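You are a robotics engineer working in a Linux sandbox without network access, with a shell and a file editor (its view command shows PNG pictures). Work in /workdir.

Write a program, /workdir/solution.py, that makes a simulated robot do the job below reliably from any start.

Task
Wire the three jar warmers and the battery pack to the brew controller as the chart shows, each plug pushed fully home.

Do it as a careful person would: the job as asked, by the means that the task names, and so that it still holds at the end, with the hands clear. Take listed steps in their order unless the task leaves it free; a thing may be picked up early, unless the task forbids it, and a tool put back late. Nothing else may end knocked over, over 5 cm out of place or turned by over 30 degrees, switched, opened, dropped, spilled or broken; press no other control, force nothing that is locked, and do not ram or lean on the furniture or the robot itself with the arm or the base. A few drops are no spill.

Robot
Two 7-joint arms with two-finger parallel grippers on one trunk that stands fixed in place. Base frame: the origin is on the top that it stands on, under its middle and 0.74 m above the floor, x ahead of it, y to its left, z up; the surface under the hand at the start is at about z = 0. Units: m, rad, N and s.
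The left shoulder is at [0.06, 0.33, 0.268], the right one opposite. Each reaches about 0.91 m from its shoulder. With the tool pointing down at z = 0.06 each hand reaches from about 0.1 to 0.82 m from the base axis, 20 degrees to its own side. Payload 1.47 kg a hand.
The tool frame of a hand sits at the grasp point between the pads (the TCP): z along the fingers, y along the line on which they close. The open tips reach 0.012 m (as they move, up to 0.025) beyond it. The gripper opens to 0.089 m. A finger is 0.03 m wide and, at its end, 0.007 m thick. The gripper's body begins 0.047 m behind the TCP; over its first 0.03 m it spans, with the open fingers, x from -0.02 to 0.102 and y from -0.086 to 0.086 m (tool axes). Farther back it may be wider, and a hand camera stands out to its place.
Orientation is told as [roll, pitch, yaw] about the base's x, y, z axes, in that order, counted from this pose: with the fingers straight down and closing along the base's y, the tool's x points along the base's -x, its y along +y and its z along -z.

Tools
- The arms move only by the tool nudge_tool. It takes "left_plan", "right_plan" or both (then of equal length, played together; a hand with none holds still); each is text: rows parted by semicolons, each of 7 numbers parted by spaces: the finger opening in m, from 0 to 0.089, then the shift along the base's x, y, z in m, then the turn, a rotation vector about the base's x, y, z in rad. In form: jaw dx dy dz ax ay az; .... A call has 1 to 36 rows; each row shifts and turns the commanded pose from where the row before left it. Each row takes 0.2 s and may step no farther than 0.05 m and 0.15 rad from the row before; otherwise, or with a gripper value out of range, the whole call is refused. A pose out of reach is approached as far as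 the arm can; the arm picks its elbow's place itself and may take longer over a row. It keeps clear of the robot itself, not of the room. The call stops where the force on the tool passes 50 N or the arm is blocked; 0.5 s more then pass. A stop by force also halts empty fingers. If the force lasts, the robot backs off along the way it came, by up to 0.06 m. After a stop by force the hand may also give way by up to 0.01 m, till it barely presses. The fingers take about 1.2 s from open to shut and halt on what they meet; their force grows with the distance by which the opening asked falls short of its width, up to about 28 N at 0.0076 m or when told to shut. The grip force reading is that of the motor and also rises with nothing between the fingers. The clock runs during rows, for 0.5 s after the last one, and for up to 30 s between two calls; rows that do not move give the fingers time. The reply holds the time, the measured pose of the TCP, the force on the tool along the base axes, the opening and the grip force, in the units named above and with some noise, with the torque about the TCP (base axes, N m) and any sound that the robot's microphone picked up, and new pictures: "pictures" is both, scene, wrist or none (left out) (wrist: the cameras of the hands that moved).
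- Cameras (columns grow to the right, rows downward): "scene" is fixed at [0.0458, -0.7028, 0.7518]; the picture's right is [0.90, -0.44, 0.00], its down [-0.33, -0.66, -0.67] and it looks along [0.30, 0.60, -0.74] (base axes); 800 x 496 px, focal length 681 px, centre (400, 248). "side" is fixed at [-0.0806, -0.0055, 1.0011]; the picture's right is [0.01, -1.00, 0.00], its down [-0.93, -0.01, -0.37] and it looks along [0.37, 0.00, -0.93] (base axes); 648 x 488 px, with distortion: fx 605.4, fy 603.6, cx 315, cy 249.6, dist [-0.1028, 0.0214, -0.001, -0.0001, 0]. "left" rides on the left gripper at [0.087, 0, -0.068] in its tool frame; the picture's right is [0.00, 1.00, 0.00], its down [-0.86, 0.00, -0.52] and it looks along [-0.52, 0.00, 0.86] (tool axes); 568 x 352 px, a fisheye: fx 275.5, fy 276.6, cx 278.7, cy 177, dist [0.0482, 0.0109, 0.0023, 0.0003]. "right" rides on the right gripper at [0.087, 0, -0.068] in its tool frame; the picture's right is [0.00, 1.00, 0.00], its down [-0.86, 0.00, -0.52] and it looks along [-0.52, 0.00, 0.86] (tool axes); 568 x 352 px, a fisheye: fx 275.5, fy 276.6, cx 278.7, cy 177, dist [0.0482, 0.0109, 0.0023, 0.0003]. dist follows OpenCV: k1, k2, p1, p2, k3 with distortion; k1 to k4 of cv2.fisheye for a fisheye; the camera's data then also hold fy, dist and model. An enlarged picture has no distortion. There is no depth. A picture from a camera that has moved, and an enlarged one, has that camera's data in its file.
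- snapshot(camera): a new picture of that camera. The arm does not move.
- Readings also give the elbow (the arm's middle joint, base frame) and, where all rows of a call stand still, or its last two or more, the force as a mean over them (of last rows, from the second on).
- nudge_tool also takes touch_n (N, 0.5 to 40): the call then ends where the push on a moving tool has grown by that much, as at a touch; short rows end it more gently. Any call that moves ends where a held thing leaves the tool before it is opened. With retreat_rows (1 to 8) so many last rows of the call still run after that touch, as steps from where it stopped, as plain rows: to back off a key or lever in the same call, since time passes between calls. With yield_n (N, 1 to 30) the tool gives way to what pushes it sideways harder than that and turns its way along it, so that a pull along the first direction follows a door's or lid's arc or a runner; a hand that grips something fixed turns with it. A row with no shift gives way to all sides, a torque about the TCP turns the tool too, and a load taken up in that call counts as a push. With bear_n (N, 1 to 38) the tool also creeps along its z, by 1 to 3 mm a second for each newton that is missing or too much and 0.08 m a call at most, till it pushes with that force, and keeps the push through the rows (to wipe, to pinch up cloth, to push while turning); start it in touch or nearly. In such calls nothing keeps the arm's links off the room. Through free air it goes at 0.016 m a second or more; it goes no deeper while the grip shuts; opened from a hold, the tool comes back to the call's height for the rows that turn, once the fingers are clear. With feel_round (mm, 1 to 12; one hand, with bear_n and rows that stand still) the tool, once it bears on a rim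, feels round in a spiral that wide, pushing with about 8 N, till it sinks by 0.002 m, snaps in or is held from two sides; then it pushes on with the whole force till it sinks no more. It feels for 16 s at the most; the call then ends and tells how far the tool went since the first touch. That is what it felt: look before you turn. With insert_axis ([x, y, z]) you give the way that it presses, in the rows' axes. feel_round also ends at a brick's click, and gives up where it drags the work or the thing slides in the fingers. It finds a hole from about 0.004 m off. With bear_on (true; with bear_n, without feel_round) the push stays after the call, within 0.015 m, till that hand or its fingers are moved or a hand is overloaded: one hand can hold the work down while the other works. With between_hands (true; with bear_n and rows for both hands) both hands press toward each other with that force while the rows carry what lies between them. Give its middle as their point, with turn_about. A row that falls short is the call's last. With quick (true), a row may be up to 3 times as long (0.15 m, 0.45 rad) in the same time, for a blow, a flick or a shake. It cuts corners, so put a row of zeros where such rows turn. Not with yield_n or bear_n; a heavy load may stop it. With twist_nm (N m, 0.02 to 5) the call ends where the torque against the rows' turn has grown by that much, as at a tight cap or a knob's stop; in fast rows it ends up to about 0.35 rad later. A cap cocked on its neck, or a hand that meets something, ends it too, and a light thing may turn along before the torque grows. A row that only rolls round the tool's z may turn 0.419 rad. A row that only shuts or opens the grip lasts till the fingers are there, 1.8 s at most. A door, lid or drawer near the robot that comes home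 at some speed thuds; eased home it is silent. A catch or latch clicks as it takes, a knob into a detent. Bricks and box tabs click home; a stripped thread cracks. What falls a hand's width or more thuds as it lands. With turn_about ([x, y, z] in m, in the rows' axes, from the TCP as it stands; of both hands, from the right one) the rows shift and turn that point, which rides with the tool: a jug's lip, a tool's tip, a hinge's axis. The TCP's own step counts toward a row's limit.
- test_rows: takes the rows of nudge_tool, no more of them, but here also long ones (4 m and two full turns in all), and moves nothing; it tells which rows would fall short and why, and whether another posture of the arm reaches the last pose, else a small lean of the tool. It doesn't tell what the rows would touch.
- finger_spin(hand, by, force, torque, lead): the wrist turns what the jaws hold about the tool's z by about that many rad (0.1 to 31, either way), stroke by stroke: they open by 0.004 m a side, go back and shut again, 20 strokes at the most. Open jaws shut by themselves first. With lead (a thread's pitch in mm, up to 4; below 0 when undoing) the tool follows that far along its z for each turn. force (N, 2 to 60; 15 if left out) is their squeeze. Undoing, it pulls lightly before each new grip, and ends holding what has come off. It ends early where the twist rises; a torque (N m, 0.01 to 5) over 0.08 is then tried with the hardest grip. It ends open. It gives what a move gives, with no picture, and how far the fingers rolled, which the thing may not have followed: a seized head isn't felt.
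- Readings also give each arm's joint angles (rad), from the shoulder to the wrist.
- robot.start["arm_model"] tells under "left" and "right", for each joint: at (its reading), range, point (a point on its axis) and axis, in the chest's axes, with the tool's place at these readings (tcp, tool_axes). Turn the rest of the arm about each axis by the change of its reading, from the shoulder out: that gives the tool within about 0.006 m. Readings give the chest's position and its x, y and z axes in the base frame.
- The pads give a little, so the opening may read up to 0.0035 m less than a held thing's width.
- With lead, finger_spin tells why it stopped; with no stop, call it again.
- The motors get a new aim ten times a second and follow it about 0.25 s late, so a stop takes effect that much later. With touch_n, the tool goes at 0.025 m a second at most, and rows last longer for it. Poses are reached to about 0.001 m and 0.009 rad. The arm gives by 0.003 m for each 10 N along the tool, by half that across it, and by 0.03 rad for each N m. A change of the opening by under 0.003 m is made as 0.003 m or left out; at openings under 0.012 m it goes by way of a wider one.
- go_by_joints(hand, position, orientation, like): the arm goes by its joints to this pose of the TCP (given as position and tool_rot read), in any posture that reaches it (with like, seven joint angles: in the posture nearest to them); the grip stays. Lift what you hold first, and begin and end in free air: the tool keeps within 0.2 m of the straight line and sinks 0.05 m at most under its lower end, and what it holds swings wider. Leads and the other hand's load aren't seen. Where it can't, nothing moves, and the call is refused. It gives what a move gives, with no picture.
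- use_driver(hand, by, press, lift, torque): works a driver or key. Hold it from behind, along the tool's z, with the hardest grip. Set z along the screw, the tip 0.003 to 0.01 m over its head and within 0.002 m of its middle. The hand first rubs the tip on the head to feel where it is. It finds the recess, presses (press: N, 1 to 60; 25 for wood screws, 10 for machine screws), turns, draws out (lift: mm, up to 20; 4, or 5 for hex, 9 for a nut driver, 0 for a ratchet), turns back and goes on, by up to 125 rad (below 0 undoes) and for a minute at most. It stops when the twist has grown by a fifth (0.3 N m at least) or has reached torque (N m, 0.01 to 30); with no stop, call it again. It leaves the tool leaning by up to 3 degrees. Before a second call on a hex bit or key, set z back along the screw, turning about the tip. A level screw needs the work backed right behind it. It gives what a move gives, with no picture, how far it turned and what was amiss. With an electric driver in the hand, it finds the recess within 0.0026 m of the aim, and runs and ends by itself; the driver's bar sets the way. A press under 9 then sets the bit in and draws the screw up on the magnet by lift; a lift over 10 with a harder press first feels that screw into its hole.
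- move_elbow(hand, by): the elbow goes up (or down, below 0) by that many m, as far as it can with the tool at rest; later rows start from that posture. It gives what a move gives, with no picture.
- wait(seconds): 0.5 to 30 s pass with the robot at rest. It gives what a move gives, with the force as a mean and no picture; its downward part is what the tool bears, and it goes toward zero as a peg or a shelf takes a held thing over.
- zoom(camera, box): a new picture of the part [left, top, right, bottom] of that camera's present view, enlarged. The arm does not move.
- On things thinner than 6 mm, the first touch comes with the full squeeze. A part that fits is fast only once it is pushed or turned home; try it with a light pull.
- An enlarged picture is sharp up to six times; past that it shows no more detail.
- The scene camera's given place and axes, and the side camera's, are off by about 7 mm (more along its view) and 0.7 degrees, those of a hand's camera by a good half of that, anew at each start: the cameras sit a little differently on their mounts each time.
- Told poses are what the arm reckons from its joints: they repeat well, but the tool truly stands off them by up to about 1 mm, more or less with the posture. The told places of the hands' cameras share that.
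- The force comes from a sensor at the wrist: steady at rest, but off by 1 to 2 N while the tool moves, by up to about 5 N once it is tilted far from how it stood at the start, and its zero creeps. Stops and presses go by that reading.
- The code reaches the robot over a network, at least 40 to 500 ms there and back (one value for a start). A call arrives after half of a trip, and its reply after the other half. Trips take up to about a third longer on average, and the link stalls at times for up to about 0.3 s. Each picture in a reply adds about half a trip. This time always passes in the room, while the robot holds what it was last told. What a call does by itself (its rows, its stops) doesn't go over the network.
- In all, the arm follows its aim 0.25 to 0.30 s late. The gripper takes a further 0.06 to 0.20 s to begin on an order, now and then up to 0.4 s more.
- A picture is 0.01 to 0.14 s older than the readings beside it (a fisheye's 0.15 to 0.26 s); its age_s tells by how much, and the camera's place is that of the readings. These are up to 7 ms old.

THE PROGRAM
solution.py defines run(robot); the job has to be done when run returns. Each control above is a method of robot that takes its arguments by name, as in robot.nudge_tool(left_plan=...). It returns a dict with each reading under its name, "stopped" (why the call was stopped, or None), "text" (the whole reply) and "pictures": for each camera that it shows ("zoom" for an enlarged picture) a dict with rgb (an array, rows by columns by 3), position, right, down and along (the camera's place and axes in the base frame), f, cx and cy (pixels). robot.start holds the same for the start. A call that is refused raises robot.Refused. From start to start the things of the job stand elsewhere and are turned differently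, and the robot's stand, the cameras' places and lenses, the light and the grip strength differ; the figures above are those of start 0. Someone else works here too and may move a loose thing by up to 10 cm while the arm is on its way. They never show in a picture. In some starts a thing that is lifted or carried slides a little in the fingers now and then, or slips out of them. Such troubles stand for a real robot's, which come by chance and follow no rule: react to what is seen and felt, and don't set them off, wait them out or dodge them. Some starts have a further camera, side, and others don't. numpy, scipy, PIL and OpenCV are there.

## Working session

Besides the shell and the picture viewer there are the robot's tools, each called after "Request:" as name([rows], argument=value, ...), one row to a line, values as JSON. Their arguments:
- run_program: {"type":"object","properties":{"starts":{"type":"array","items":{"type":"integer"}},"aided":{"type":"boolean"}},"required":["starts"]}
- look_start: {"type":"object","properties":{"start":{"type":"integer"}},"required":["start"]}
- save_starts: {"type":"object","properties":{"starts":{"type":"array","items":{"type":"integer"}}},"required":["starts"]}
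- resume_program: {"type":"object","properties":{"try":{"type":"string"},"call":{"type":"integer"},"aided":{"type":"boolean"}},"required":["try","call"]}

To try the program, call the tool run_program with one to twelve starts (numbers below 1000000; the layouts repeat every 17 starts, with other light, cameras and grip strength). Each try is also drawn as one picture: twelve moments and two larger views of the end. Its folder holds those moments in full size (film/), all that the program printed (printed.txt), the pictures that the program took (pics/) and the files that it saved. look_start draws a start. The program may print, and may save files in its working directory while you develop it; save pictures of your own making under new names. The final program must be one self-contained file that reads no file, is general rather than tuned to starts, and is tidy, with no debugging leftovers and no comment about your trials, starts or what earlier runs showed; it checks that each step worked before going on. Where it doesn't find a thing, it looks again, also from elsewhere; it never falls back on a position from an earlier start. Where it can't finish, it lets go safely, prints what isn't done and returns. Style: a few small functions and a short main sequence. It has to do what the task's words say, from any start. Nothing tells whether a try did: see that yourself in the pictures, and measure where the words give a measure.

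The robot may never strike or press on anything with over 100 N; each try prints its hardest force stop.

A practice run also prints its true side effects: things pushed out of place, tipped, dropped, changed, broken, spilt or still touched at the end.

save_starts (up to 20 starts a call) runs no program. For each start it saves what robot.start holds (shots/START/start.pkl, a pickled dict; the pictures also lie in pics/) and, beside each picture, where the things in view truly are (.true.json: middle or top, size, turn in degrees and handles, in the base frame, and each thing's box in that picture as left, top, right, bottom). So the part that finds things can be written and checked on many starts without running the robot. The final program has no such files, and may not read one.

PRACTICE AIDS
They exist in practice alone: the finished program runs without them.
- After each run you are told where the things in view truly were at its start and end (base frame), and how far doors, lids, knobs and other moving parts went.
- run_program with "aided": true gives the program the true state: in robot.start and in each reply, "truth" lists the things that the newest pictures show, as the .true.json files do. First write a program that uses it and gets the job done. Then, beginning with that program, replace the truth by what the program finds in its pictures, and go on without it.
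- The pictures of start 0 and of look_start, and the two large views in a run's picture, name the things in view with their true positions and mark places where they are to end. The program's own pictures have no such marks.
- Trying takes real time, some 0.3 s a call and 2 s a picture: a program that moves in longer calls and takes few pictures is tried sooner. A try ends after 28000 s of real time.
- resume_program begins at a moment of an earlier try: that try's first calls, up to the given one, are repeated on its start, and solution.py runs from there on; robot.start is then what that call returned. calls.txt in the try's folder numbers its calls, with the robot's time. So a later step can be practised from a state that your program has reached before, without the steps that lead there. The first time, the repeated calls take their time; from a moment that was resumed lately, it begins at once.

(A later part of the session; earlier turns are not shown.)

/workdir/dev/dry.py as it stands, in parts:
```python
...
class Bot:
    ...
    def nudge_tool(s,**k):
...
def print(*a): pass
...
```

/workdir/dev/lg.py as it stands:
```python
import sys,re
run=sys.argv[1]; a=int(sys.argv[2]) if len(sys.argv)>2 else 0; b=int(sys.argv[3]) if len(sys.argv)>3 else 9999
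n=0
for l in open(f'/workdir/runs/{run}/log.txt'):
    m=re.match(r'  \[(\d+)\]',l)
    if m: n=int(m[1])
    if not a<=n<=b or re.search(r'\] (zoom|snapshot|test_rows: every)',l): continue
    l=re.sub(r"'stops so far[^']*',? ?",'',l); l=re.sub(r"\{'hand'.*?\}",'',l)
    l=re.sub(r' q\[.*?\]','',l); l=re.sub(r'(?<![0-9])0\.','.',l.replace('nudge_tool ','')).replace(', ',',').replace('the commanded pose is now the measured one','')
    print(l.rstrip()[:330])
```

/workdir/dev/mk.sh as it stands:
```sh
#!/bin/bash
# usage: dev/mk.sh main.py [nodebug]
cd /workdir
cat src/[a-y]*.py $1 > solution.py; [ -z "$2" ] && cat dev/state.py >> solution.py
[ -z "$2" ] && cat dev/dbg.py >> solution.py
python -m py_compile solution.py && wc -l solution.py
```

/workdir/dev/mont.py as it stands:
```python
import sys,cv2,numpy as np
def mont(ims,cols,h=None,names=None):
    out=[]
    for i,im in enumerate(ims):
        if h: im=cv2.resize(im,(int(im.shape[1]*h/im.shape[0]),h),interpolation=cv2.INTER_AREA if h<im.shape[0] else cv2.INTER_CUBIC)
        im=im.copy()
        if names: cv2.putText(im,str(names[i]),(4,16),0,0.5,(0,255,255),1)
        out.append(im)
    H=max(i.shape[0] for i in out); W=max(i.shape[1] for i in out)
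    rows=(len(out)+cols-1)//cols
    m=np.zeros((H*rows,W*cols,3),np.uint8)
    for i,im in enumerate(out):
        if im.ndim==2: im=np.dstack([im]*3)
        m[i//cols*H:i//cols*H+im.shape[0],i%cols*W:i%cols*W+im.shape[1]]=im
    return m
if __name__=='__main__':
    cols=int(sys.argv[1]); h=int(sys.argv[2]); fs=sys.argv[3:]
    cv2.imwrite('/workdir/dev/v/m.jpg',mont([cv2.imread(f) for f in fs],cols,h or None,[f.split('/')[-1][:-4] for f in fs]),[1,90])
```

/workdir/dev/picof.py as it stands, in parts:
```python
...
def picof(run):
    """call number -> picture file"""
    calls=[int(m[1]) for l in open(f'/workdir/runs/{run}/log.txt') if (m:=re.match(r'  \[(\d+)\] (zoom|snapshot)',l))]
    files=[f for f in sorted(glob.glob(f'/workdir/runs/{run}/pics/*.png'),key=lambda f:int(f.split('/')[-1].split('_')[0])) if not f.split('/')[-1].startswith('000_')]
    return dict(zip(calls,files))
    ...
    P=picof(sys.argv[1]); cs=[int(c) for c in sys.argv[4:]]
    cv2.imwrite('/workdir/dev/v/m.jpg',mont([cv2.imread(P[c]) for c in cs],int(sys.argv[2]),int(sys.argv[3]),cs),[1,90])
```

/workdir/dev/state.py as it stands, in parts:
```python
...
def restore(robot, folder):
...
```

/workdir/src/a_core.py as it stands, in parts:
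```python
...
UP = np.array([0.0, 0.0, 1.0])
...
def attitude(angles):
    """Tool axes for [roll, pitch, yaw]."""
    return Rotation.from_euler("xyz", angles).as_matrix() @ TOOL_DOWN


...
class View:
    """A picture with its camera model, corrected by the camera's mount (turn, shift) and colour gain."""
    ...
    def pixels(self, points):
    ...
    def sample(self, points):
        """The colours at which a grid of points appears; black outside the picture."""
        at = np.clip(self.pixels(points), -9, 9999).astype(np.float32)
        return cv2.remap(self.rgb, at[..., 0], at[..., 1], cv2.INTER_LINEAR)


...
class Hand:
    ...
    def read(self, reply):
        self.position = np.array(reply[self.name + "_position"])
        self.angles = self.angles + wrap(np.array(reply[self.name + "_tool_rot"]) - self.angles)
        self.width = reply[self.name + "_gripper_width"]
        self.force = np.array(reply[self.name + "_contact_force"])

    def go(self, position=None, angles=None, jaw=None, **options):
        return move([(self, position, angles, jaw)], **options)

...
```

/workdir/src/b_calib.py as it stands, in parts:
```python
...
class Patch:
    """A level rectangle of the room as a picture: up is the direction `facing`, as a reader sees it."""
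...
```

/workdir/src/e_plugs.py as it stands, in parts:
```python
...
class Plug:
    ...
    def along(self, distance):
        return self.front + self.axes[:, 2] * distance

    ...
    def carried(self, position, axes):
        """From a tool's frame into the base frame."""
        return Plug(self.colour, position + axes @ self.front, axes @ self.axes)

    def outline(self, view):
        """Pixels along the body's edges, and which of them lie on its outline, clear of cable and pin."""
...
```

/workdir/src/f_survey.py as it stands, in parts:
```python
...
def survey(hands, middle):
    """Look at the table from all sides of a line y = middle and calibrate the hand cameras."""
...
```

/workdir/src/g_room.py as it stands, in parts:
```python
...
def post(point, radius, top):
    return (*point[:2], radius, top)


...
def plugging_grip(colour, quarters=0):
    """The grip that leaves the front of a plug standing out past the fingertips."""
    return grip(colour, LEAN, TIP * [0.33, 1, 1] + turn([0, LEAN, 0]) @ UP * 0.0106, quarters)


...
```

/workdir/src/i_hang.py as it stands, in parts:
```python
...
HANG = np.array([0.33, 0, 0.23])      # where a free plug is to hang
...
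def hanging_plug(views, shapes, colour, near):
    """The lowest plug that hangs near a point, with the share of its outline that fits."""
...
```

```bash
cd /workdir && awk '/GRIP hover left blue call 170/{f=1} f{print} /\[19[0-9]\]/{if(f)exit}' runs/024_start28/log.txt | grep -v "^  \[" | cut -c1-150; awk '/GRIP hover left red call 498/{f=1} f{print} /GRIP pressed/{if(f)exit}' runs/024_start38/log.txt | grep -v "^  \[" | cut -c1-150; python dev/lg.py 024_start28 171 176; grep -n "torque" runs/024_start28/log.txt | head -3; cat runs/024_start28/calls.txt | sed -n 170,175p
```

```text
GRIP hover left blue call 170 width 0.0132 truth ([-96.1, -41.3, -22.0], (-20.0, 0)) ('front-socket', [0.2, 0.9, 24.4])
  touched [ 0.0001 -0.0012  0.0136] [-0.3  0.2  0.6]
  felt [-0.0029 -0.0008  0.0039] [ 0.4 -0.2  1.1] True
  pushed [-0.0028 -0.0008  0.0039] [-1.   1.4  5.1] False
  pushed [-0.0029 -0.0009  0.0038] [-3.1  3.3 11.5] False
  pushed [-0.003  -0.0008  0.0038] [-3.   3.  14.8] False
  pushed [-0.0028 -0.0004  0.0033] [-1.3  0.9 17. ] False
  pushed [-0.0029 -0.0004  0.0028] [-1.2  1.9 20.7] False
  pushed [-0.003  -0.0005  0.0023] [-2.3  3.2 24.4] False
  pushed [-0.003  -0.0004  0.0019] [-2.5  2.7 27.5] False
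  pushed [-0.003  -0.0004  0.0015] [-2.5  2.7 31.4] False
  pushed [-0.003  -0.0003  0.0012] [-2.2  2.4 34.2] False
  pushed [-0.003  -0.0002  0.001 ] [-1.   2.4 37.7] False
  pushed [-0.003  -0.0001  0.0003] [-0.9  2.2 40.7] False
  pushed [-0.003  -0.0001 -0.0002] [-2.4  3.1 45.1] False
  touched [0.0004 0.     0.012 ] [-0.8 -0.3  0.2]
GRIP hover left red call 498 width 0.013 truth ([0.4, -0.3, 1.4], (90.0, 0)) ('front-socket', [-0.2, 0.1, 25.4])
  touched [0.0003 0.     0.0063] [0.3 0.5 1.9]
  pushed [ 0.0003 -0.0001  0.0058] [-0.5  1.5  5.9] False
  pushed [0.     0.0002 0.0052] [0.4 1.4 9.7] False
  pushed [0.0001 0.0004 0.0041] [-1.   2.6 15.1] False
  pushed [0.     0.0002 0.0034] [-2.4  4.4 21.2] False
  pushed [-0.0001  0.0003  0.0028] [ 0.   2.2 22. ] False
  pushed [-0.0003  0.0005  0.0012] [-1.8  3.  27.1] False
  pushed [-0.0004  0.0006  0.0008] [-1.1  2.7 31. ] False
  pushed [-0.0002  0.0007  0.0005] [-0.6  2.6 35.9] False
  pushed [-0.0003  0.0005 -0.0006] [-0.7  3.2 39.8] True
GRIP pressed left red call 511 width 0.013 truth ([0.9, -0.4, 1.6], (90.0, 0)) ('front-socket', [0.4, 0.1, 1.3])
  [171] t=367.0 L p[.4019,-.1222,.0815] r[.004,-.73,-.004] f[-.4,.1,.3] w.0132/27.4 {'touch_n': 30}
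  [172] t=369.9 L p[.402,-.1228,.0737] r[.004,-.728,-.004] f[-.7,.3,.9] w.0132/27.4 {'touch_n': 7} ["stopped in row 11 (left hand): the force on the tool changed by as much as was asked; the commanded pose now lies on the row's line,as far along as the tool got"]
  touched [ .0001 -.0012  .0136] [-.3  .2  .6]
  [173] t=375.6 L p[.399,-.1224,.064] r[.007,-.742,.007] f[.0,-.1,1.4] w.0132/27.5 {'bear_n': 15,'feel_round': 4,'insert_axis': [0,0,-1]} ['the left tool went since the first touch: [-.003,.0004,-.0098]','stopped in row 5 (left hand): it sank and bears again,or is held from two sides; ']
  felt [-.0029 -.0008  .0039] [ .4 -.2  1.1] True
  [174] t=376.7 L p[.3991,-.1224,.064] r[.007,-.742,.009] f[-1.4,1.5,5.4] w.0132/27.7
  pushed [-.0028 -.0008  .0039] [-1.   1.4  5.1] False
  [175] t=377.8 L p[.399,-.1225,.0639] r[.007,-.744,.01] f[-3.5,3.4,11.8] w.0132/28.2
  pushed [-.0029 -.0009  .0038] [-3.1  3.3 11.5] False
  [176] t=378.9 L p[.3989,-.1224,.0639] r[.004,-.745,.012] f[-3.4,3.1,15.1] w.0127/27.6
  pushed [-.003  -.0008  .0038] [-3.   3.  14.8] False
170 365.2 s zoom
171 367.0 s nudge_tool
172 369.9 s nudge_tool
173 375.6 s nudge_tool
174 376.7 s nudge_tool
175 377.8 s nudge_tool
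```

```bash
cd /workdir && cat > dev/e14.py <<'E'


def run(robot):
    hands,ds,S=restore(robot,'024_start28')
    h=hands[0]; h.jaw=0; h.held=plugging_grip('blue')
    def show(tag,r):
        plug=h.held.carried(h.position,attitude(h.angles)); pin=plug.along(0.005)
        t=np.array(r['left_wrist_torque'])-t0; f=h.force-f0
        print(tag,'p',((h.position-p0)*1000).round(1),'a',h.angles.round(3),'f',f.round(1),'t',t.round(3),'tpin',(t+np.cross(h.position-pin,f)).round(3),'w',h.width,'SNAP' if 'snap' in r['text'] else '')
    r=h.go(seconds=0.6); p0=h.position.copy(); f0=np.array([-.4,.1,.3]); t0=np.zeros(3); show('start',r)
    for k in range(6):
        load=h.force-f0
        r=h.go(h.position+load*[0.00027,0.00027,0]-UP*0.0025,seconds=0.4); show('push',r)
    def turn_by(v):
        pin=h.held.carried(h.position,attitude(h.angles)).along(0.005)
        r=robot.nudge_tool(left_plan='; '.join(['0 0 0 0 %f %f %f'%tuple(np.array(v)/2)]*2),turn_about=(pin-h.position).tolist()); h.read(r); show(str(v),r)
    for v in ([0,.02,0],[0,.02,0],[0,-.04,0],[0,-.02,0],[0,.02,0],[.02,0,0],[-.04,0,0],[.02,0,0]): turn_by(v)
E
dev/mk.sh dev/e14.py
```

```text
1243 solution.py
```

Request:
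resume_program(try="024_start28", call=173, aided=true)

```text
start 28: the program ran to its end; ended at 394 s after 18 calls; force stops 0; side effects: blue lead5 a is still touched; blue lead5 b is still touched; blue lead4 is still touched; picture: runs/025_start28/film.png
truly, at the start (base frame, m): red lead middle [0.305, 0.248, 0.014]; red plug middle [0.261, 0.16, 0.007], turned -119.0 degrees; red plug middle [0.291, 0.153, 0.007], turned 84.0 degrees; red lead middle [0.447, -0.401, 0.003]; red plug middle [0.431, -0.302, 0.007], turned 179.0 degrees; red plug middle [0.47, -0.305, 0.007], turned 176.0 degrees; red lead middle [0.439, 0.216, 0.003]; red plug middle [0.418, 0.119, 0.007], turned -180.0 degrees; red plug middle [0.458, 0.119, 0.007], turned 180.0 degrees; blue lead middle [0.522, -0.439, 0.003]; blue plug middle [0.519, -0.337, 0.007], turned 172.0 degrees; blue plug middle [0.554, -0.343, 0.007], turned 173.0 degrees; blue lead middle [0.367, 0.216, 0.003]; blue plug middle [0.347, 0.117, 0.007], turned 180.0 degrees; blue plug middle [0.387, 0.117, 0.007], turned -180.0 degrees; blue lead middle [0.509, 0.216, 0.003]
truly, at the end (base frame, m): red lead middle [0.305, 0.248, 0.014]; red plug middle [0.261, 0.16, 0.007], turned -119.0 degrees; red plug middle [0.291, 0.153, 0.007], turned 84.0 degrees; red lead middle [0.447, -0.401, 0.003]; red plug middle [0.47, -0.305, 0.007], turned 176.0 degrees; red lead middle [0.439, 0.216, 0.003]; red plug middle [0.418, 0.119, 0.007], turned -180.0 degrees; red plug middle [0.458, 0.119, 0.007], turned 180.0 degrees; blue lead middle [0.522, -0.439, 0.003]; blue lead middle [0.391, -0.159, 0.061]; blue plug middle [0.415, -0.239, 0.041], turned 91.0 degrees; blue plug middle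 [0.319, -0.162, 0.044], turned -20.0 degrees; blue lead middle [0.466, -0.125, 0.194]; blue plug middle [0.414, -0.122, 0.042], turned 91.0 degrees; blue plug middle [0.465, -0.099, 0.308], turned 89.0 degrees; white lead middle [0.379, -0.416, 0.003]
```

```bash
cd /workdir && grep -v "^  \[" runs/025_start28/log.txt | sed -E 's/ +/ /g; s/([^0-9])0\./\1./g'
```

```text
start p [. . .] a [ .007 -.742 .007] f [ .2 -.1 .6] t [.04 .02 .06] tpin [.044 .036 .061] w .0132 
push p [. . .] a [ .007 -.742 .007] f [-1. 1.3 4.9] t [.07 .02 .07] tpin [.02 .048 .052] w .0132 
push p [-.1 -.1 -.1] a [ .007 -.744 .009] f [-3.2 3.3 11.2] t [.17 . .11] tpin [.043 .032 .064] w .0132 
push p [-.2 .1 -.1] a [ . -.747 .012] f [-1.5 1.6 13.9] t [ .1 -.04 .07] tpin [.038 .093 .048] w .0127 
push p [ . . -.3] a [ . -.749 .014] f [-2.9 2.7 17.9] t [ .15 -.07 .1 ] tpin [.046 .067 .062] w .0127 
push p [-.1 .1 -.8] a [-.004 -.752 .018] f [-1.1 2.2 20.2] t [ .12 -.13 .07] tpin [.036 .108 .04 ] w .0127 
push p [-.2 .3 -1.4] a [-.007 -.754 .021] f [-1.1 1.7 23.5] t [ .13 -.17 .08] tpin [.066 .115 .056] w .0127 
[0, .02, 0] p [ .5 .2 -1.7] a [-.006 -.739 .019] f [-3.3 3.3 24. ] t [ .23 -.24 .12] tpin [ .106 -.044 .076] w .0127 
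[0, .02, 0] p [ 1.3 .5 -1.5] a [-.014 -.717 .024] f [-.7 2. 21.9] t [ .09 -.25 .05] tpin [ .019 -.003 .025] w .0127 
[0, -.04, 0] p [ . .5 -1.9] a [-.014 -.751 .025] f [-.5 1.3 21.7] t [ .08 -.15 .06] tpin [.035 .13 .042] w .0127 
[0, -.02, 0] p [-.3 .4 -2.4] a [-.01 -.771 .021] f [-.3 1.2 21.5] t [ .04 -.1 .04] tpin [-.003 .201 .023] w .0127 
[0, .02, 0] p [ . .5 -2.2] a [-.014 -.763 .028] f [-.2 1. 21.8] t [ .08 -.26 .08] tpin [.045 .043 .066] w .0127 
[.02, 0, 0] p [ .2 -.4 -2.5] a [ .021 -.757 . ] f [-.8 2.3 22.3] t [ .01 -.22 .05] tpin [-.093 .062 .017] w .0127 
[-.04, 0, 0] p [ .2 1.2 -2.3] a [-.037 -.755 .04 ] f [-.6 1.9 21.9] t [ .15 -.21 .06] tpin [.097 .073 .034] w .0127 
[.02, 0, 0] p [ .2 .1 -2.4] a [-.007 -.759 .021] f [-.9 1.7 21.5] t [ .11 -.24 .08] tpin [.046 .029 .056] w .0127 
```

View /workdir/runs/025_start28/film.png

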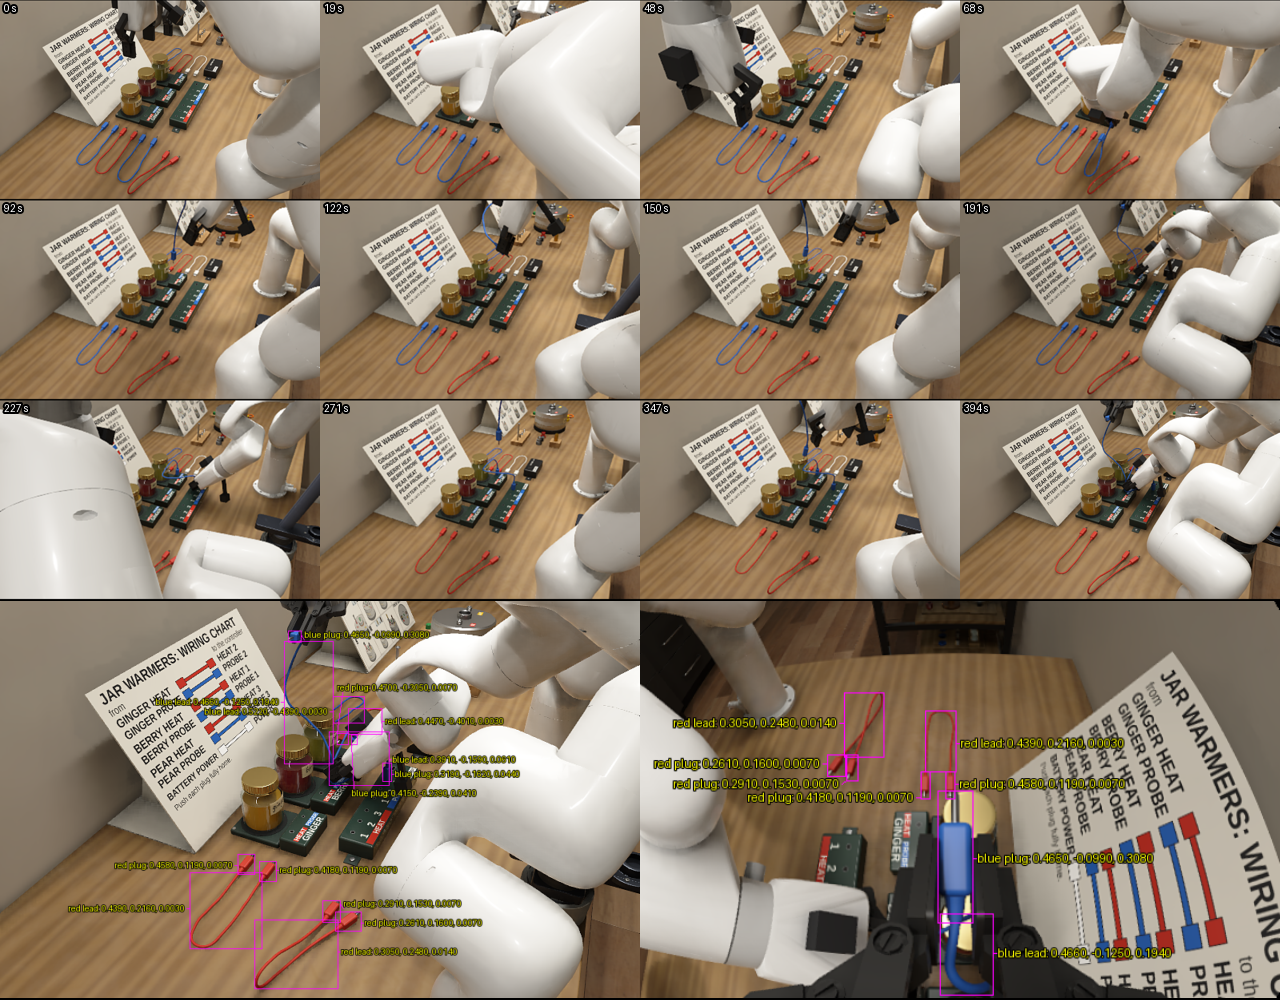

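```bash
cd /workdir && cat dev/picof.py; cat > dev/pics.py <<'E'
# python dev/pics.py cols height RUN:call ...
import sys,re,glob,cv2,numpy as np
cols,H=int(sys.argv[1]),int(sys.argv[2]); ims=[]
for a in sys.argv[3:]:
    run,n=a.split(':'); d=f'/workdir/runs/{run}'
    calls=[int(m[1]) for l in open(d+'/log.txt') if (m:=re.match(r'  \[(\d+)\] (zoom|snapshot)',l))]
    files=sorted((f for f in glob.glob(d+'/pics/*') if f.endswith(('.png','.jpg')) and not f.split('/')[-1].startswith('000')),key=lambda f:int(f.split('/')[-1].split('_')[0]))
    k=max(i for i,c in enumerate(calls) if c<=int(n)); im=cv2.imread(files[k]); im=cv2.resize(im,(im.shape[1]*H//im.shape[0],H),interpolation=cv2.INTER_AREA)
    cv2.putText(im,f'{run[-2:]}:{calls[k]}',(4,18),0,0.6,(0,255,255),2); ims.append(im)
rows=[np.hstack(ims[i:i+cols]) for i in range(0,len(ims),cols)]; W=max(r.shape[1] for r in rows)
cv2.imwrite('/workdir/dev/v/m.jpg',np.vstack([np.pad(r,((0,0),(0,W-r.shape[1]),(0,0))) for r in rows]))
E
ls runs/024_start28/pics | head -5; ls runs/024_start28/pics | wc -l; python dev/pics.py 4 330 024_start28:170 024_start28:336 024_start38:429 024_start38:511 024_start28:496 024_start28:512 024_start33:543 024_start33:470
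```

```text
import glob,re
def picof(run):
    """call number -> picture file"""
    calls=[int(m[1]) for l in open(f'/workdir/runs/{run}/log.txt') if (m:=re.match(r'  \[(\d+)\] (zoom|snapshot)',l))]
    files=[f for f in sorted(glob.glob(f'/workdir/runs/{run}/pics/*.png'),key=lambda f:int(f.split('/')[-1].split('_')[0])) if not f.split('/')[-1].startswith('000_')]
    return dict(zip(calls,files))
if __name__=='__main__':
    import sys,cv2
    from mont import mont
    P=picof(sys.argv[1]); cs=[int(c) for c in sys.argv[4:]]
    cv2.imwrite('/workdir/dev/v/m.jpg',mont([cv2.imread(P[c]) for c in cs],int(sys.argv[2]),int(sys.argv[3]),cs),[1,90])
000_left.json
000_left.png
000_right.json
000_right.png
000_scene.json
458
```

View /workdir/dev/v/m.jpg

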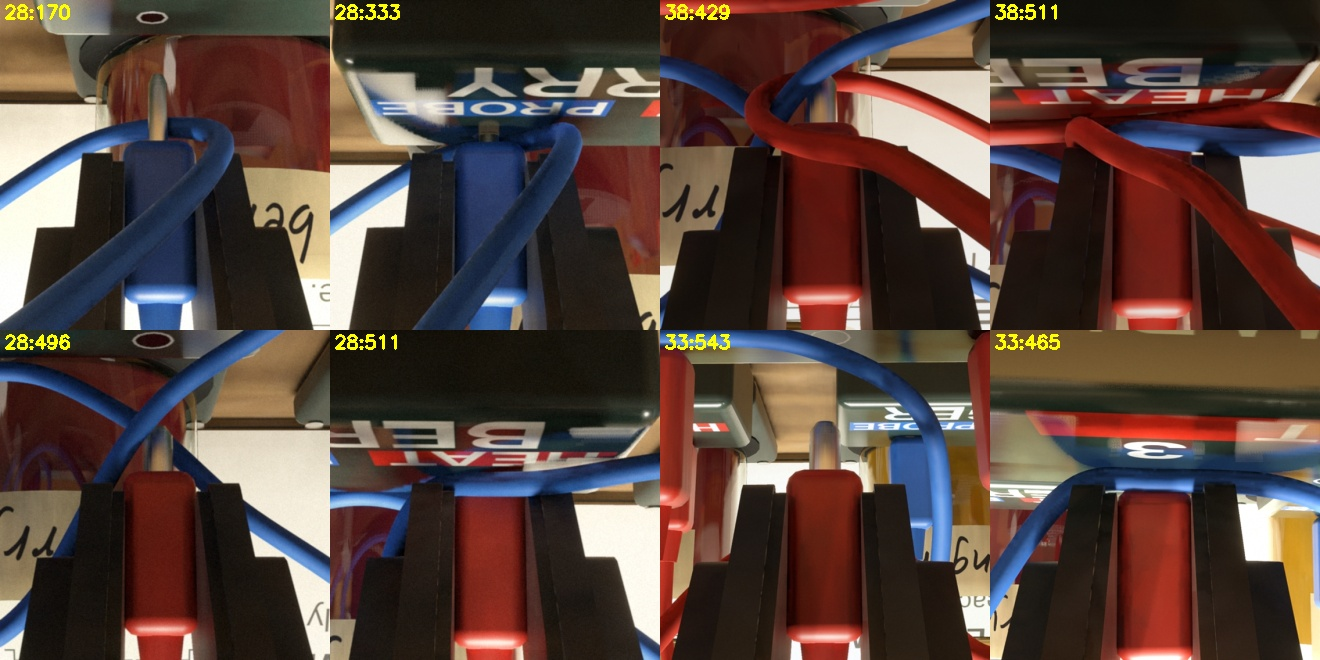

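```bash
cd /workdir && cat > dev/top.py <<'E'
# python dev/top.py RUN:call ...   top-down maps from the find_lead looks before that call
import sys,re,json,pickle
from off import *
from picof import picof
ims=[]
for a in sys.argv[1:]:
    run,n=a.split(':'); P=picof(run); S=pickle.load(open(f'/workdir/runs/{run}/survey.pkl','rb'))
    picks=[int(m[1]) for l in open(f'/workdir/runs/{run}/log.txt') if (m:=re.match(r'WIRE.* call (\d+)',l)) and int(m[1])<=int(n)]
    cs=[c for c in P if c<picks[-1]][-3:-1]
    for k,c in enumerate(cs):
        d=json.load(open(P[c][:-4]+'.json')); d['rgb']=cv2.imread(P[c])[...,::-1]
        v=View(d,S['mounts'][k],S['gains'][k]); o=S['devices'][0][0]
        p=Patch(o+[0.07,-0.02,0],0,0.2,0.4,0.000625); im=np.uint8(np.clip(v.sample(p.points),0,255))[...,::-1].copy()
        cv2.putText(im,f'{run[-2:]}:{c}',(4,18),0,0.6,(0,255,255),2); ims.append(im)
cv2.imwrite('/workdir/dev/v/m.jpg',np.vstack([np.hstack(ims[i:i+2]) for i in range(0,len(ims),2)]))
E
cd dev && python top.py 024_start28:170 024_start38:429 024_start28:496 024_start33:543
```

```text
(no output)
```

View /workdir/dev/v/m.jpg

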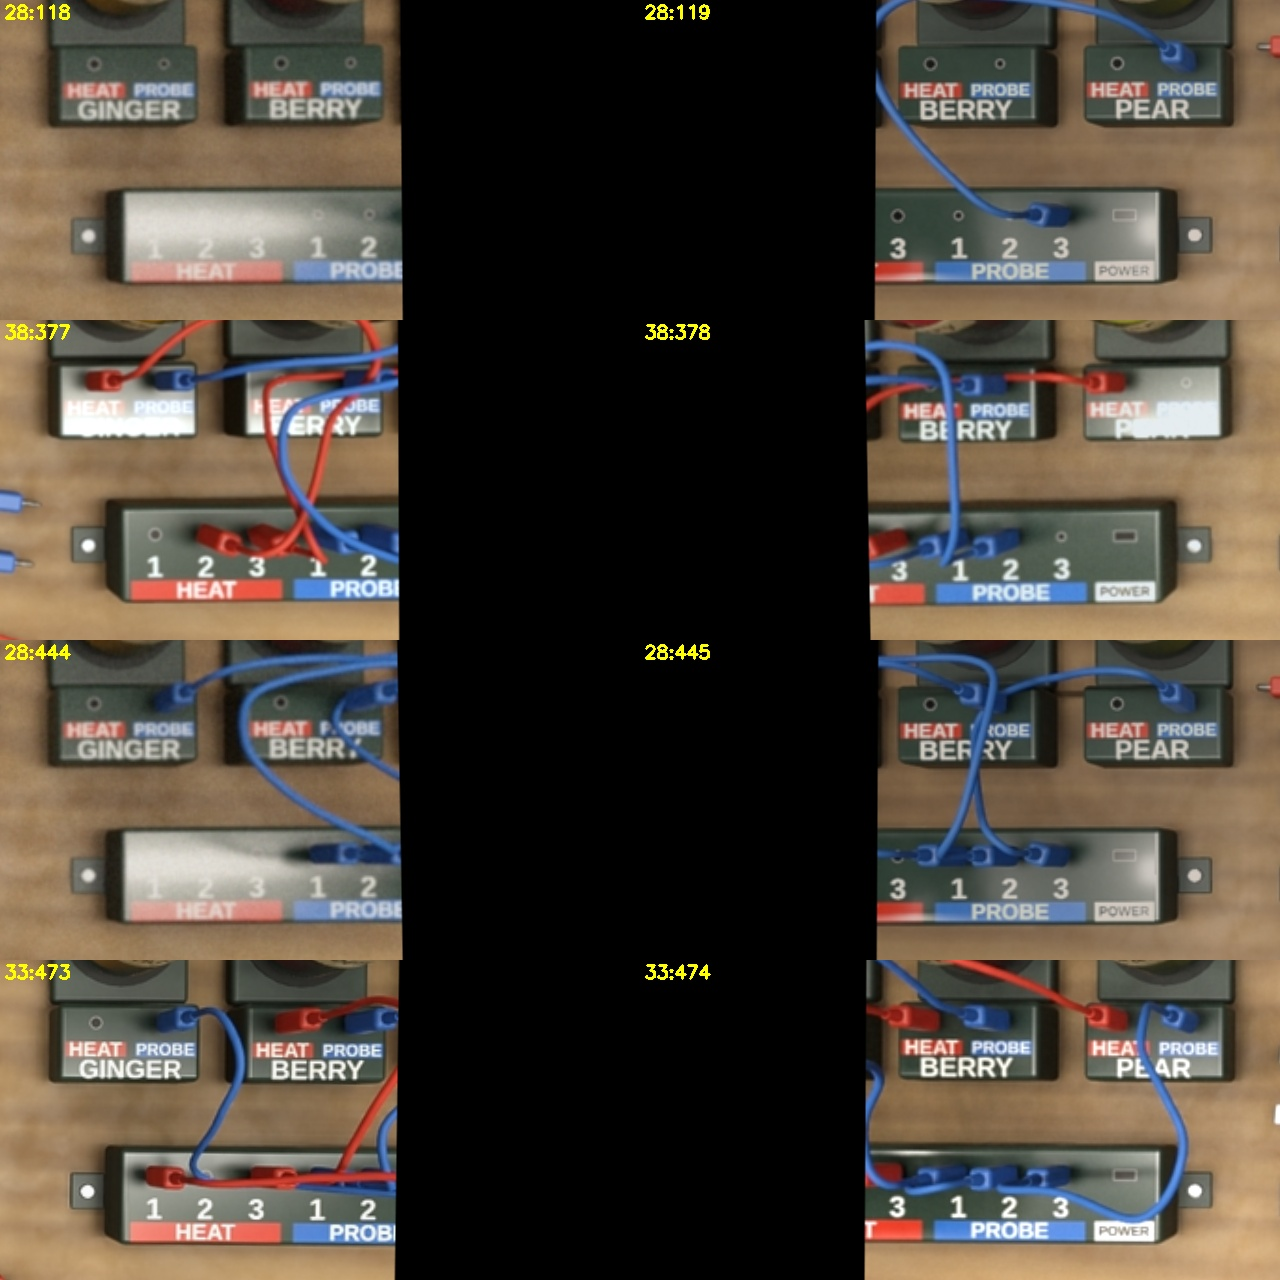

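```bash
cd /workdir && cat > dev/pl2.py <<'E'
import sys,re,glob,numpy as np
def nums(s): return [float(x) for x in re.findall(r'-?\d+\.\d*(?:e-?\d+)?',s)]
for d in sorted(glob.glob(f'/workdir/runs/{sys.argv[1]}*')):
    out=[];P=[];last=None;prev=None
    for l in open(d+'/log.txt'):
        m=re.match(r'  \[\d+\] t=\S+ nudge_tool \w p(\[.*?\]) r\[.*?\] f(\[.*?\])',l)
        if m: prev,last=last,(eval(m[1]),eval(m[2]))
        if l.startswith('GRIP hover'): m=re.match(r'GRIP hover (\w+) (\w+) call (\d+)',l); name=m[3]+m[2][0]; P=[]
        elif l.startswith('  touched'): P=[]
        elif l.startswith('  pushed'): v=nums(l); P.append((v[2]*1000,v[5],'True' in l))
        elif l.startswith('GRIP pressed') and P:
            pre=max([f for z,f,s in P if not s],default=0); post=[(z,f) for z,f,s in P if s]
            c='-' if len(post)<2 else '%.0f'%(1000*(post[-2][0]-post[-1][0])/max(post[-1][1]-post[-2][1],1))
            out.append(f"{name} {pre:.0f}|{c}|{(last[0][2]-prev[0][2])*1000:.1f}@{last[1][2]:.0f}")
    print(d[-2:],'; '.join(out))
E
python dev/pl2.py 024
```

```text
t0 80b 13|0|0.2@-0; 101b 10|16|0.2@-5; 170b 10|0|0.0@0; 190b 19|789|0.2@-4; 262b 13|20|0.3@0; 280b 22|74|0.1@-3; 354r 17|154|0.1@2; 372r 20|47|0.3@-5; 443r 13|16|0.2@-1; 461r 14|250|0.2@-7; 530r 22|-|-0.7@1; 549r 18|-|0.3@-8; 624w 16|0|0.1@0; 643w 30|-|-0.2@0
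18 80b 8|22|0.2@0; 98b 14|93|0.2@-5; 168b 10|36|0.1@0; 186b 37|-|0.2@-6; 257b 13|16|0.1@-1; 275b 12|24|0.3@-2; 346r 23|-|-0.1@-0; 364r 12|15|0.4@-3; 434r 17|21|0.2@0; 454r 8|20|0.2@-4; 523r 32|-|0.5@0; 543r 0|0|0.0@-0; 617w 19|-|0.2@-1; 636w 15|12|0.1@1
20 80r 20|-|0.1@0; 98r 11|79|0.2@-6; 167b 37|-|0.1@1; 190b 14|0|0.1@-5; 259r 15|16|0.0@1; 277r 8|12|0.3@-3; 346b 26|-|0.2@1; 368b 0|11|0.1@1; 435b 18|-|0.2@-0; 454b 0|0|0.1@2; 522r 14|55|0.2@2; 539r 13|24|0.4@-3; 837w 15|20|0.1@-2; 856w 16|14|0.1@0
22 80b 20|0|0.0@-0; 99b 13|236|0.2@-4; 170b 8|14|0.3@-0; 187b 14|400|0.1@-3; 258b 0|0|0.0@-0; 273b 16|244|0.1@-10; 344r 0|0|0.0@0; 360r 11|167|0.2@-2; 429r 0|0|0.0@-0; 447r 17|300|0.3@-4; 517r 16|-|0.1@-0; 533r 23|-|0.1@-4; 610w 19|-|0.1@-0; 633w 21|-|0.0@-1
23 80b 14|0|0.1@0; 98b 18|12|0.1@-4; 170b 19|20|0.0@0; 190b 8|8|0.1@-2; 259b 11|14|0.0@1; 277b 0|25|0.1@0; 345r 0|20|0.1@2; 360r 12|20|0.3@0; 430r 19|-|1.1@-0; 448r 30|-|0.7@-4; 521r 18|-|0.2@0; 553r 12|100|0.1@-3; 629w 19|0|0.1@-0; 648w 17|0|0.1@-2
24 80r 9|13|0.1@1; 99r 10|10|0.2@-3; 168r 14|0|0.2@0; 187r 9|14|0.2@-2; 256b 18|-|1.7@3; 403b 25|-|1.8@3; 422b 19|304|0.2@-4; 493b 12|0|0.1@1; 527b 16|26|0.4@-3; 644r 40|-|-3.7@1; 664r 8|15|0.1@-3; 733b 18|333|0.2@0; 752b 18|-|0.1@1; 849w 21|-|0.2@-2
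26 126r 19|447|0.2@-1; 143r 13|109|0.1@-3; 213r 14|0|0.1@0; 230r 18|83|0.0@-0; 300b 10|0|0.2@-2; 316b 9|23|0.3@-4; 386b 19|18|0.2@-1; 406b 16|76|0.2@-4; 616w 19|-|0.2@0; 766r 18|-|0.1@0; 787r 16|91|0.1@-2
28 80b 19|-|0.1@1; 99b 19|71|0.1@-10; 317b 38|-|2.1@3; 341b 12|-|0.0@-5; 409b 11|0|0.1@0; 427b 0|0|0.1@1; 496r 39|-|0.8@0; 519r 20|-|0.1@-3; 647r 21|-|0.4@2; 683r 9|11|0.2@-8; 788r 37|-|1.4@0; 811r 22|-|0.1@-2; 1106w 21|20|0.3@1; 1127w 15|10|0.2@-2
31 120r 20|106|0.2@0; 147r 39|-|0.1@-4; 228w 15|286|0.1@-2; 248w 18|-|0.2@1; 325b 10|32|0.1@-0; 343b 20|-|0.0@-1; 413b 21|-|0.2@-0; 431b 23|-|0.2@1; 501r 13|0|0.2@-0; 520r 39|-|0.8@-1; 616r 13|11|0.1@-0; 716r 9|133|0.1@-3; 733r 40|-|-3.2@0
33 80b 19|-|0.1@0; 100b 31|-|0.3@0; 170b 20|-|0.0@-0; 189b 0|18|0.1@2; 258b 8|71|0.0@1; 274b 24|-|0.2@-6; 344r 14|0|0.2@-0; 362r 38|-|0.2@-1; 434r 15|65|0.1@2; 453r 40|-|0.8@4; 525r 20|-|0.2@2; 627r 38|-|0.2@0
36 80b 10|0|0.2@2; 99b 15|10|0.4@-6; 170b 11|0|0.0@2; 188b 0|10|0.1@1; 255b 10|19|0.2@1; 273b 21|-|0.1@-0; 381r 24|-|0.3@2; 401r 0|24|0.1@1; 469r 18|0|0.1@2; 489r 12|0|0.2@-4; 558r 21|-|0.3@2; 581r 10|0|0.2@-4
38 80r 0|26|0.1@0; 96r 10|0|0.2@-3; 166r 10|14|0.3@-1; 185r 17|-|0.1@1; 254b 21|-|0.2@-1; 275b 16|0|0.2@0; 345b 0|28|0.1@0; 361b 0|0|0.1@0; 498r 36|-|1.8@3; 518r 22|-|0.1@0; 588b 12|0|0.1@0; 608b 11|9|0.2@-4; 717w 20|-|0.1@1; 735w 8|10|0.1@2
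```

```bash
cd /workdir
for s in 0 18 22 23 38 31 20 26 28 36 24; do echo "== $s"; awk '/^WIRE power/{f=1} /^WIRE (red|blue)/{f=0} f' runs/024_start$s/log.txt | grep -E "^(WIRE|CATCH|ANGLES|TROUBLE|GRIP (caught|pressed))" | grep -v "no white\|no blue" | sed -E 's/ +/ /g; s/([^0-9])0\./\1./g; s/(\.[0-9]{2})[0-9]+/\1/g; s/ white call//; s/front \[[^]]*\]//; s/truth.*//; s/CATCH //; s/ANGLES/A/; s/GRIP caught ([lr])[a-z]* [0-9]+ width.*/GOT/; s/GRIP pressed.*/IN/; s/TROUBLE.? (.{18}).*/!\1/; s/WIRE.*picker (.).*/\nP\1/; s/way \[ ?(\S+) (\S+) (\S+) ?\]/\1,\2/; s/fit //; s/left/l/; s/right/r/' | tr '\n' ' ' | sed -E 's/ +/ /g; s/A \[ ?\S+ \S+ (\S+) ?\]/yaw\1;/g' | cut -c1-900; echo; done
```

```text
== 0
 Pr l 588 .89 .02,.06 yaw.10; GOT r 611 .67 .03,.28 yaw.59; GOT IN IN 

== 18
 Pr l 581 .84 .05,.06 yaw.09; GOT r 604 .87 .13,.26 yaw.43; GOT IN IN 

== 22
 Pr l 574 .89 .02,.08 yaw.07; GOT r 597 .62 .05,.30 yaw.48; GOT IN IN 

== 23
 Pr l 593 .85 .07,.04 yaw.14; GOT r 616 .89 .15,.27 yaw.56; GOT IN IN 

== 38
 Pr l 650 .85 -.00,.00 yaw.20; GOT r 673 .86 .16,.29 yaw-1.38; !the r hand mis r 693 .80 .13,.26 yaw.73; r 704 .87 .31,.11 yaw-.52; GOT IN IN 

== 31
 Pr l 192 .91 -.01,.03 yaw-.23; GOT r 215 .87 .24,.14 yaw.39; GOT IN IN 

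== 20
 Pr l 579 .81 .06,.01 yaw.18; GOT r 602 .80 .18,.24 yaw.82; r 613 .89 .30,.13 yaw-.41; GOT !a plug would not g l 678 .65 .29,-.33 yaw1.63; l 689 .93 .44,-.09 yaw1.64; !the hanging plug i l 706 .70 .29,-.33 yaw1.58; l 717 .93 .42,-.08 yaw1.65; !the hanging plug i l 734 .77 .32,-.32 yaw1.67; l 745 .93 .41,-.07 yaw1.64; !the hanging plug i !the lead has to be Pr l 786 .81 -.02,-.41 yaw1.56; l 797 .93 .33,-.30 yaw.90; GOT r 820 .79 -.08,.24 yaw-1.23; GOT !the r hand fel IN IN 

== 26
 Pr l 524 .87 .05,.04 yaw.14; GOT r 547 .54 .03,.16 yaw.69; r 558 .89 .47,-.00 yaw-1.74; !the hanging plug i r 575 .56 .06,.17 yaw.67; r 586 .87 .49,-.01 yaw-1.77; !the hanging plug i r 603 .72 .27,.22 yaw.36; GOT IN !a plug would not g !the l hand fell !the lead has to be 

== 28
 Pr l 852 .94 .12,.01 yaw.00; GOT r 875 .96 .08,.27 yaw.70; r 886 .93 .26,.10 yaw-.43; GOT !a plug would not g l 940 .79 .49,-.32 yaw1.86; l 951 1.00 .40,.02 yaw1.80; !the hanging plug i l 968 .83 .52,-.22 yaw1.85; l 979 1.00 .39,.02 yaw1.80; !the hanging plug i l 996 .81 .51,-.23 yaw1.85; l 1007 1.00 .39,.02 yaw1.79; !the hanging plug i !the lead has to be Pr l 1048 .75 .07,-.34 yaw-.69; l 1059 .92 .33,-.21 yaw1.06; GOT r 1082 .80 -.16,.34 yaw-1.53; r 1093 .88 .13,.38 yaw.20; GOT IN IN 

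== 36
 Pr l 622 .87 .08,.02 yaw.06; GOT r 645 .94 .00,.26 yaw.62; r 656 .80 .40,.09 yaw-1.55; !the hanging plug i r 673 .94 .01,.26 yaw.62; r 684 .84 .39,.07 yaw-1.56; !the hanging plug i r 701 .94 .00,.26 yaw.64; r 712 1.00 .22,.13 yaw-.35; GOT !a plug would not g l 792 .75 .30,-.36 yaw-.29; GOT !a plug slipped out !the lead has to be Pr l 855 .85 .01,-.39 yaw-.05; GOT r 878 .79 -.05,.35 yaw-1.45; r 889 .98 .05,.40 yaw.49; GOT !row 6 steps farthe Pl r 935 .79 -.40,.18 yaw-1.05; GOT l 958 .93 .35,.29 yaw1.76; !the r hand fel l 981 .93 .34,.30 yaw1.74; l 992 .98 -.13,.43 yaw-.76; !the hanging plug i l 1009 .90 .39,.27 yaw1.80; l 1020 .96 -.14,.43 yaw-.76; !the hanging plug i l 1037 .88 .37,.27 yaw1.78; l 1048 .98 -.13,.43 yaw-.74; !the hanging plug i !the lead has to be Pr l 1089 .88 .36,.30 yaw1.60; l 1100 1.00 .06,.47 yaw-1.28; !the hanging plug i l 1117 .86 .46,.23 yaw1.67; l 1128 .81 .06,.4

== 24
 Pr l 791 .80 .04,.04 yaw-.64; l 802 .93 .00,.05 yaw1.34; GOT r 825 .94 .12,.27 yaw.67; r 836 .87 .29,.12 yaw-.43; GOT IN !a plug would not g !the l hand fell r 926 .53 .11,.24 yaw-1.24; !the r hand mis r 946 .62 .19,-.72 yaw.39; !the r hand mis !the lead has to be Pl r 992 .02 .08,.31 !the hanging plug w r 1009 .17 .24,.33 !the hanging plug w r 1026 .52 .35,-.00 yaw-.56; !the r hand mis r 1046 .05 -.05,-.22 !the hanging plug w !the lead has to be Pl r 1094 .05 -.09,-.11 !the hanging plug w !a plug slipped out !the lead has to be 
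```

```bash
cd /workdir && cat dev/off.py && cat > dev/wh.py <<'E'
# offline sightings
import sys,re,json,pickle
from off import *
from picof import picof
def sightings(run,colour='white'):
    P=picof(run); S=pickle.load(open(f'/workdir/runs/{run}/survey.pkl','rb'))
    for l in open(f'/workdir/runs/{run}/log.txt'):
        m=re.match(r'CATCH (\w+) (\w+) call (\d+)',l)
        if m and m[2]==colour: yield run,int(m[3]),m[1]
def load_sight(run,call,hand,n=2):
    P=picof(run); S=pickle.load(open(f'/workdir/runs/{run}/survey.pkl','rb')); k=hand=='right'
    vs=[]
    for c in [c for c in P if c<=call][-2*n:]:
        d=json.load(open(P[c][:-4]+'.json')); d['rgb']=cv2.imread(P[c])[...,::-1]; vs.append(View(d,S['mounts'][k],S['gains'][k]))
    return vs[n:],vs[:n][::-1]
def crop(v,shape,plug,H=300):
    c=v.pixels(plug.along(-0.011)); r=int(0.032/np.linalg.norm(plug.front-v.origin)*v.focal[0])
    im=np.uint8(np.clip(v.rgb,0,255))[...,::-1]; s=H/2/r; M=np.array([[s,0,H*0.35-c[0]*s],[0,s,H/2-c[1]*s]])
    im=cv2.warpAffine(im,M,(int(H*0.7),H)); sh=cv2.warpAffine(np.float32(shape),M,(int(H*0.7),H))
    cv2.drawContours(im,cv2.findContours(np.uint8(sh>0),cv2.RETR_LIST,cv2.CHAIN_APPROX_NONE)[0],-1,(255,0,255),1)
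    at,rim=plug.outline(v)
    for p in at[rim]@M[:,:2].T+M[:,2]: cv2.circle(im,tuple(np.int32(p)),1,(0,160,0),-1)
    return im
if __name__=='__main__':
    ims=[]
    for a in sys.argv[1:]:
        s,c,h=a.split(':'); views,backs=load_sight('024_start'+s,int(c),{'l':'left','r':'right'}[h])
        shapes=list(map(changed,views,backs)); plug,fit=hanging_plug(views,shapes,'white',HANG+UP*0.014)
        im=np.hstack([crop(v,sh,plug) for v,sh in zip(views,shapes)]); cv2.putText(im,f'{a} {fit:.2f}',(4,18),0,0.6,(0,255,255),2); ims.append(im)
    cv2.imwrite('/workdir/dev/v/m.jpg',np.vstack([np.hstack(ims[i:i+3]) for i in range(0,len(ims),3)]))
E
cd dev && python wh.py 38:673:r 38:693:r 38:704:r 36:645:r 36:656:r 36:712:r 20:678:l 20:689:l 24:791:l
```

```text
import sys,glob,json,os,time,pickle
sys.path.insert(0,'/workdir/dev')
from mont import mont
for f in sorted(glob.glob("/workdir/src/[a-y]*.py")): exec(compile(open(f).read(),f,'exec'))
np.set_printoptions(precision=4,suppress=True,linewidth=200)
def pic(f):
    f=f.replace('.png','').replace('.json','')
    d=json.load(open(f+'.json')); d={k:(np.array(v) if isinstance(v,list) else v) for k,v in d.items()}
    d['rgb']=cv2.imread(f+'.png')[:,:,::-1].copy(); return d
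def zooms(run): return [pic(f) for f in sorted(glob.glob(f'/workdir/runs/{run}*/pics/*_zoom.png'))]
def show(ims,cols,h=None,names=None,rgb=True):
    ims=[(np.clip(i,0,255).astype(np.uint8) if i.dtype!=bool else i.astype(np.uint8)*255) for i in ims]
    ims=[(np.dstack([i]*3) if i.ndim==2 else i[:,:,::-1]).copy() for i in ims]
    cv2.imwrite('/workdir/dev/v/m.jpg',mont(ims,cols,h,names),[1,90])
def draw(view,plug,im=None,col=(255,255,0),k=1):
    im=np.clip(view.rgb,0,255).astype(np.uint8) if im is None else im
    at,rim=plug.outline(view)
    for p in at[rim]: cv2.circle(im,tuple(np.round((p+0.5)*k-0.5).astype(int).tolist()),1,col,-1)
    a,b=[tuple(np.round((view.pixels(plug.along(d))+0.5)*k-0.5).astype(int).tolist()) for d in (0,PIN[plug.colour])]
    cv2.line(im,a,b,(0,255,0),1); return im
def crop(view,plug,size=0.07,out=280):
    c=view.pixels(plug.along(-0.012)); h=size/2*view.focal[0]/np.linalg.norm(plug.front-view.origin); k=out/2/h
    im=cv2.warpAffine(np.clip(view.rgb,0,255).astype(np.uint8),np.array([[k,0,out/2-k*c[0]],[0,k,out/2-k*c[1]]]),(out,out),flags=cv2.INTER_CUBIC)
    at,rim=plug.outline(view)
    T=lambda p: tuple(np.round((p-c)*k+out/2).astype(int).tolist())
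    for p in at[rim]: cv2.circle(im,T(p),1,(255,255,0),-1)
    cv2.line(im,T(view.pixels(plug.front)),T(view.pixels(plug.along(PIN[plug.colour]))),(0,255,0),1)
    return im

def run7(s):
    own=np.array([0,1,0,0,0,0,1,1,0,1,0,1]); M=pickle.load(open('/workdir/dev/mounts7.pkl','rb'))[s]
    z=zooms(f'007_start{s}')
    va=[View(p,M[o]) for p,o in zip(z,own)]
    G=[balance([v for i,v in enumerate(va) if own[i]==h and i not in(4,5)]) for h in (0,1)]
    return [View(p,M[o],G[o]) for p,o in zip(z,own)],G
def run9(s,name='009'):
    S=pickle.load(open(f'/workdir/runs/{name}_start{s}/survey.pkl','rb')); z=zooms(f'{name}_start{s}')
    own=[0,1]*6+[0]*(len(z)-16)+[0,1,0,1]
    ds=[Device(f,*d) for f,d in zip((CONTROLLER,BATTERY,WARMER,WARMER,WARMER),S['devices'])]
    return [View(p,S['mounts'][o],S['gains'][o]) for p,o in zip(z,own)],ds,S
```

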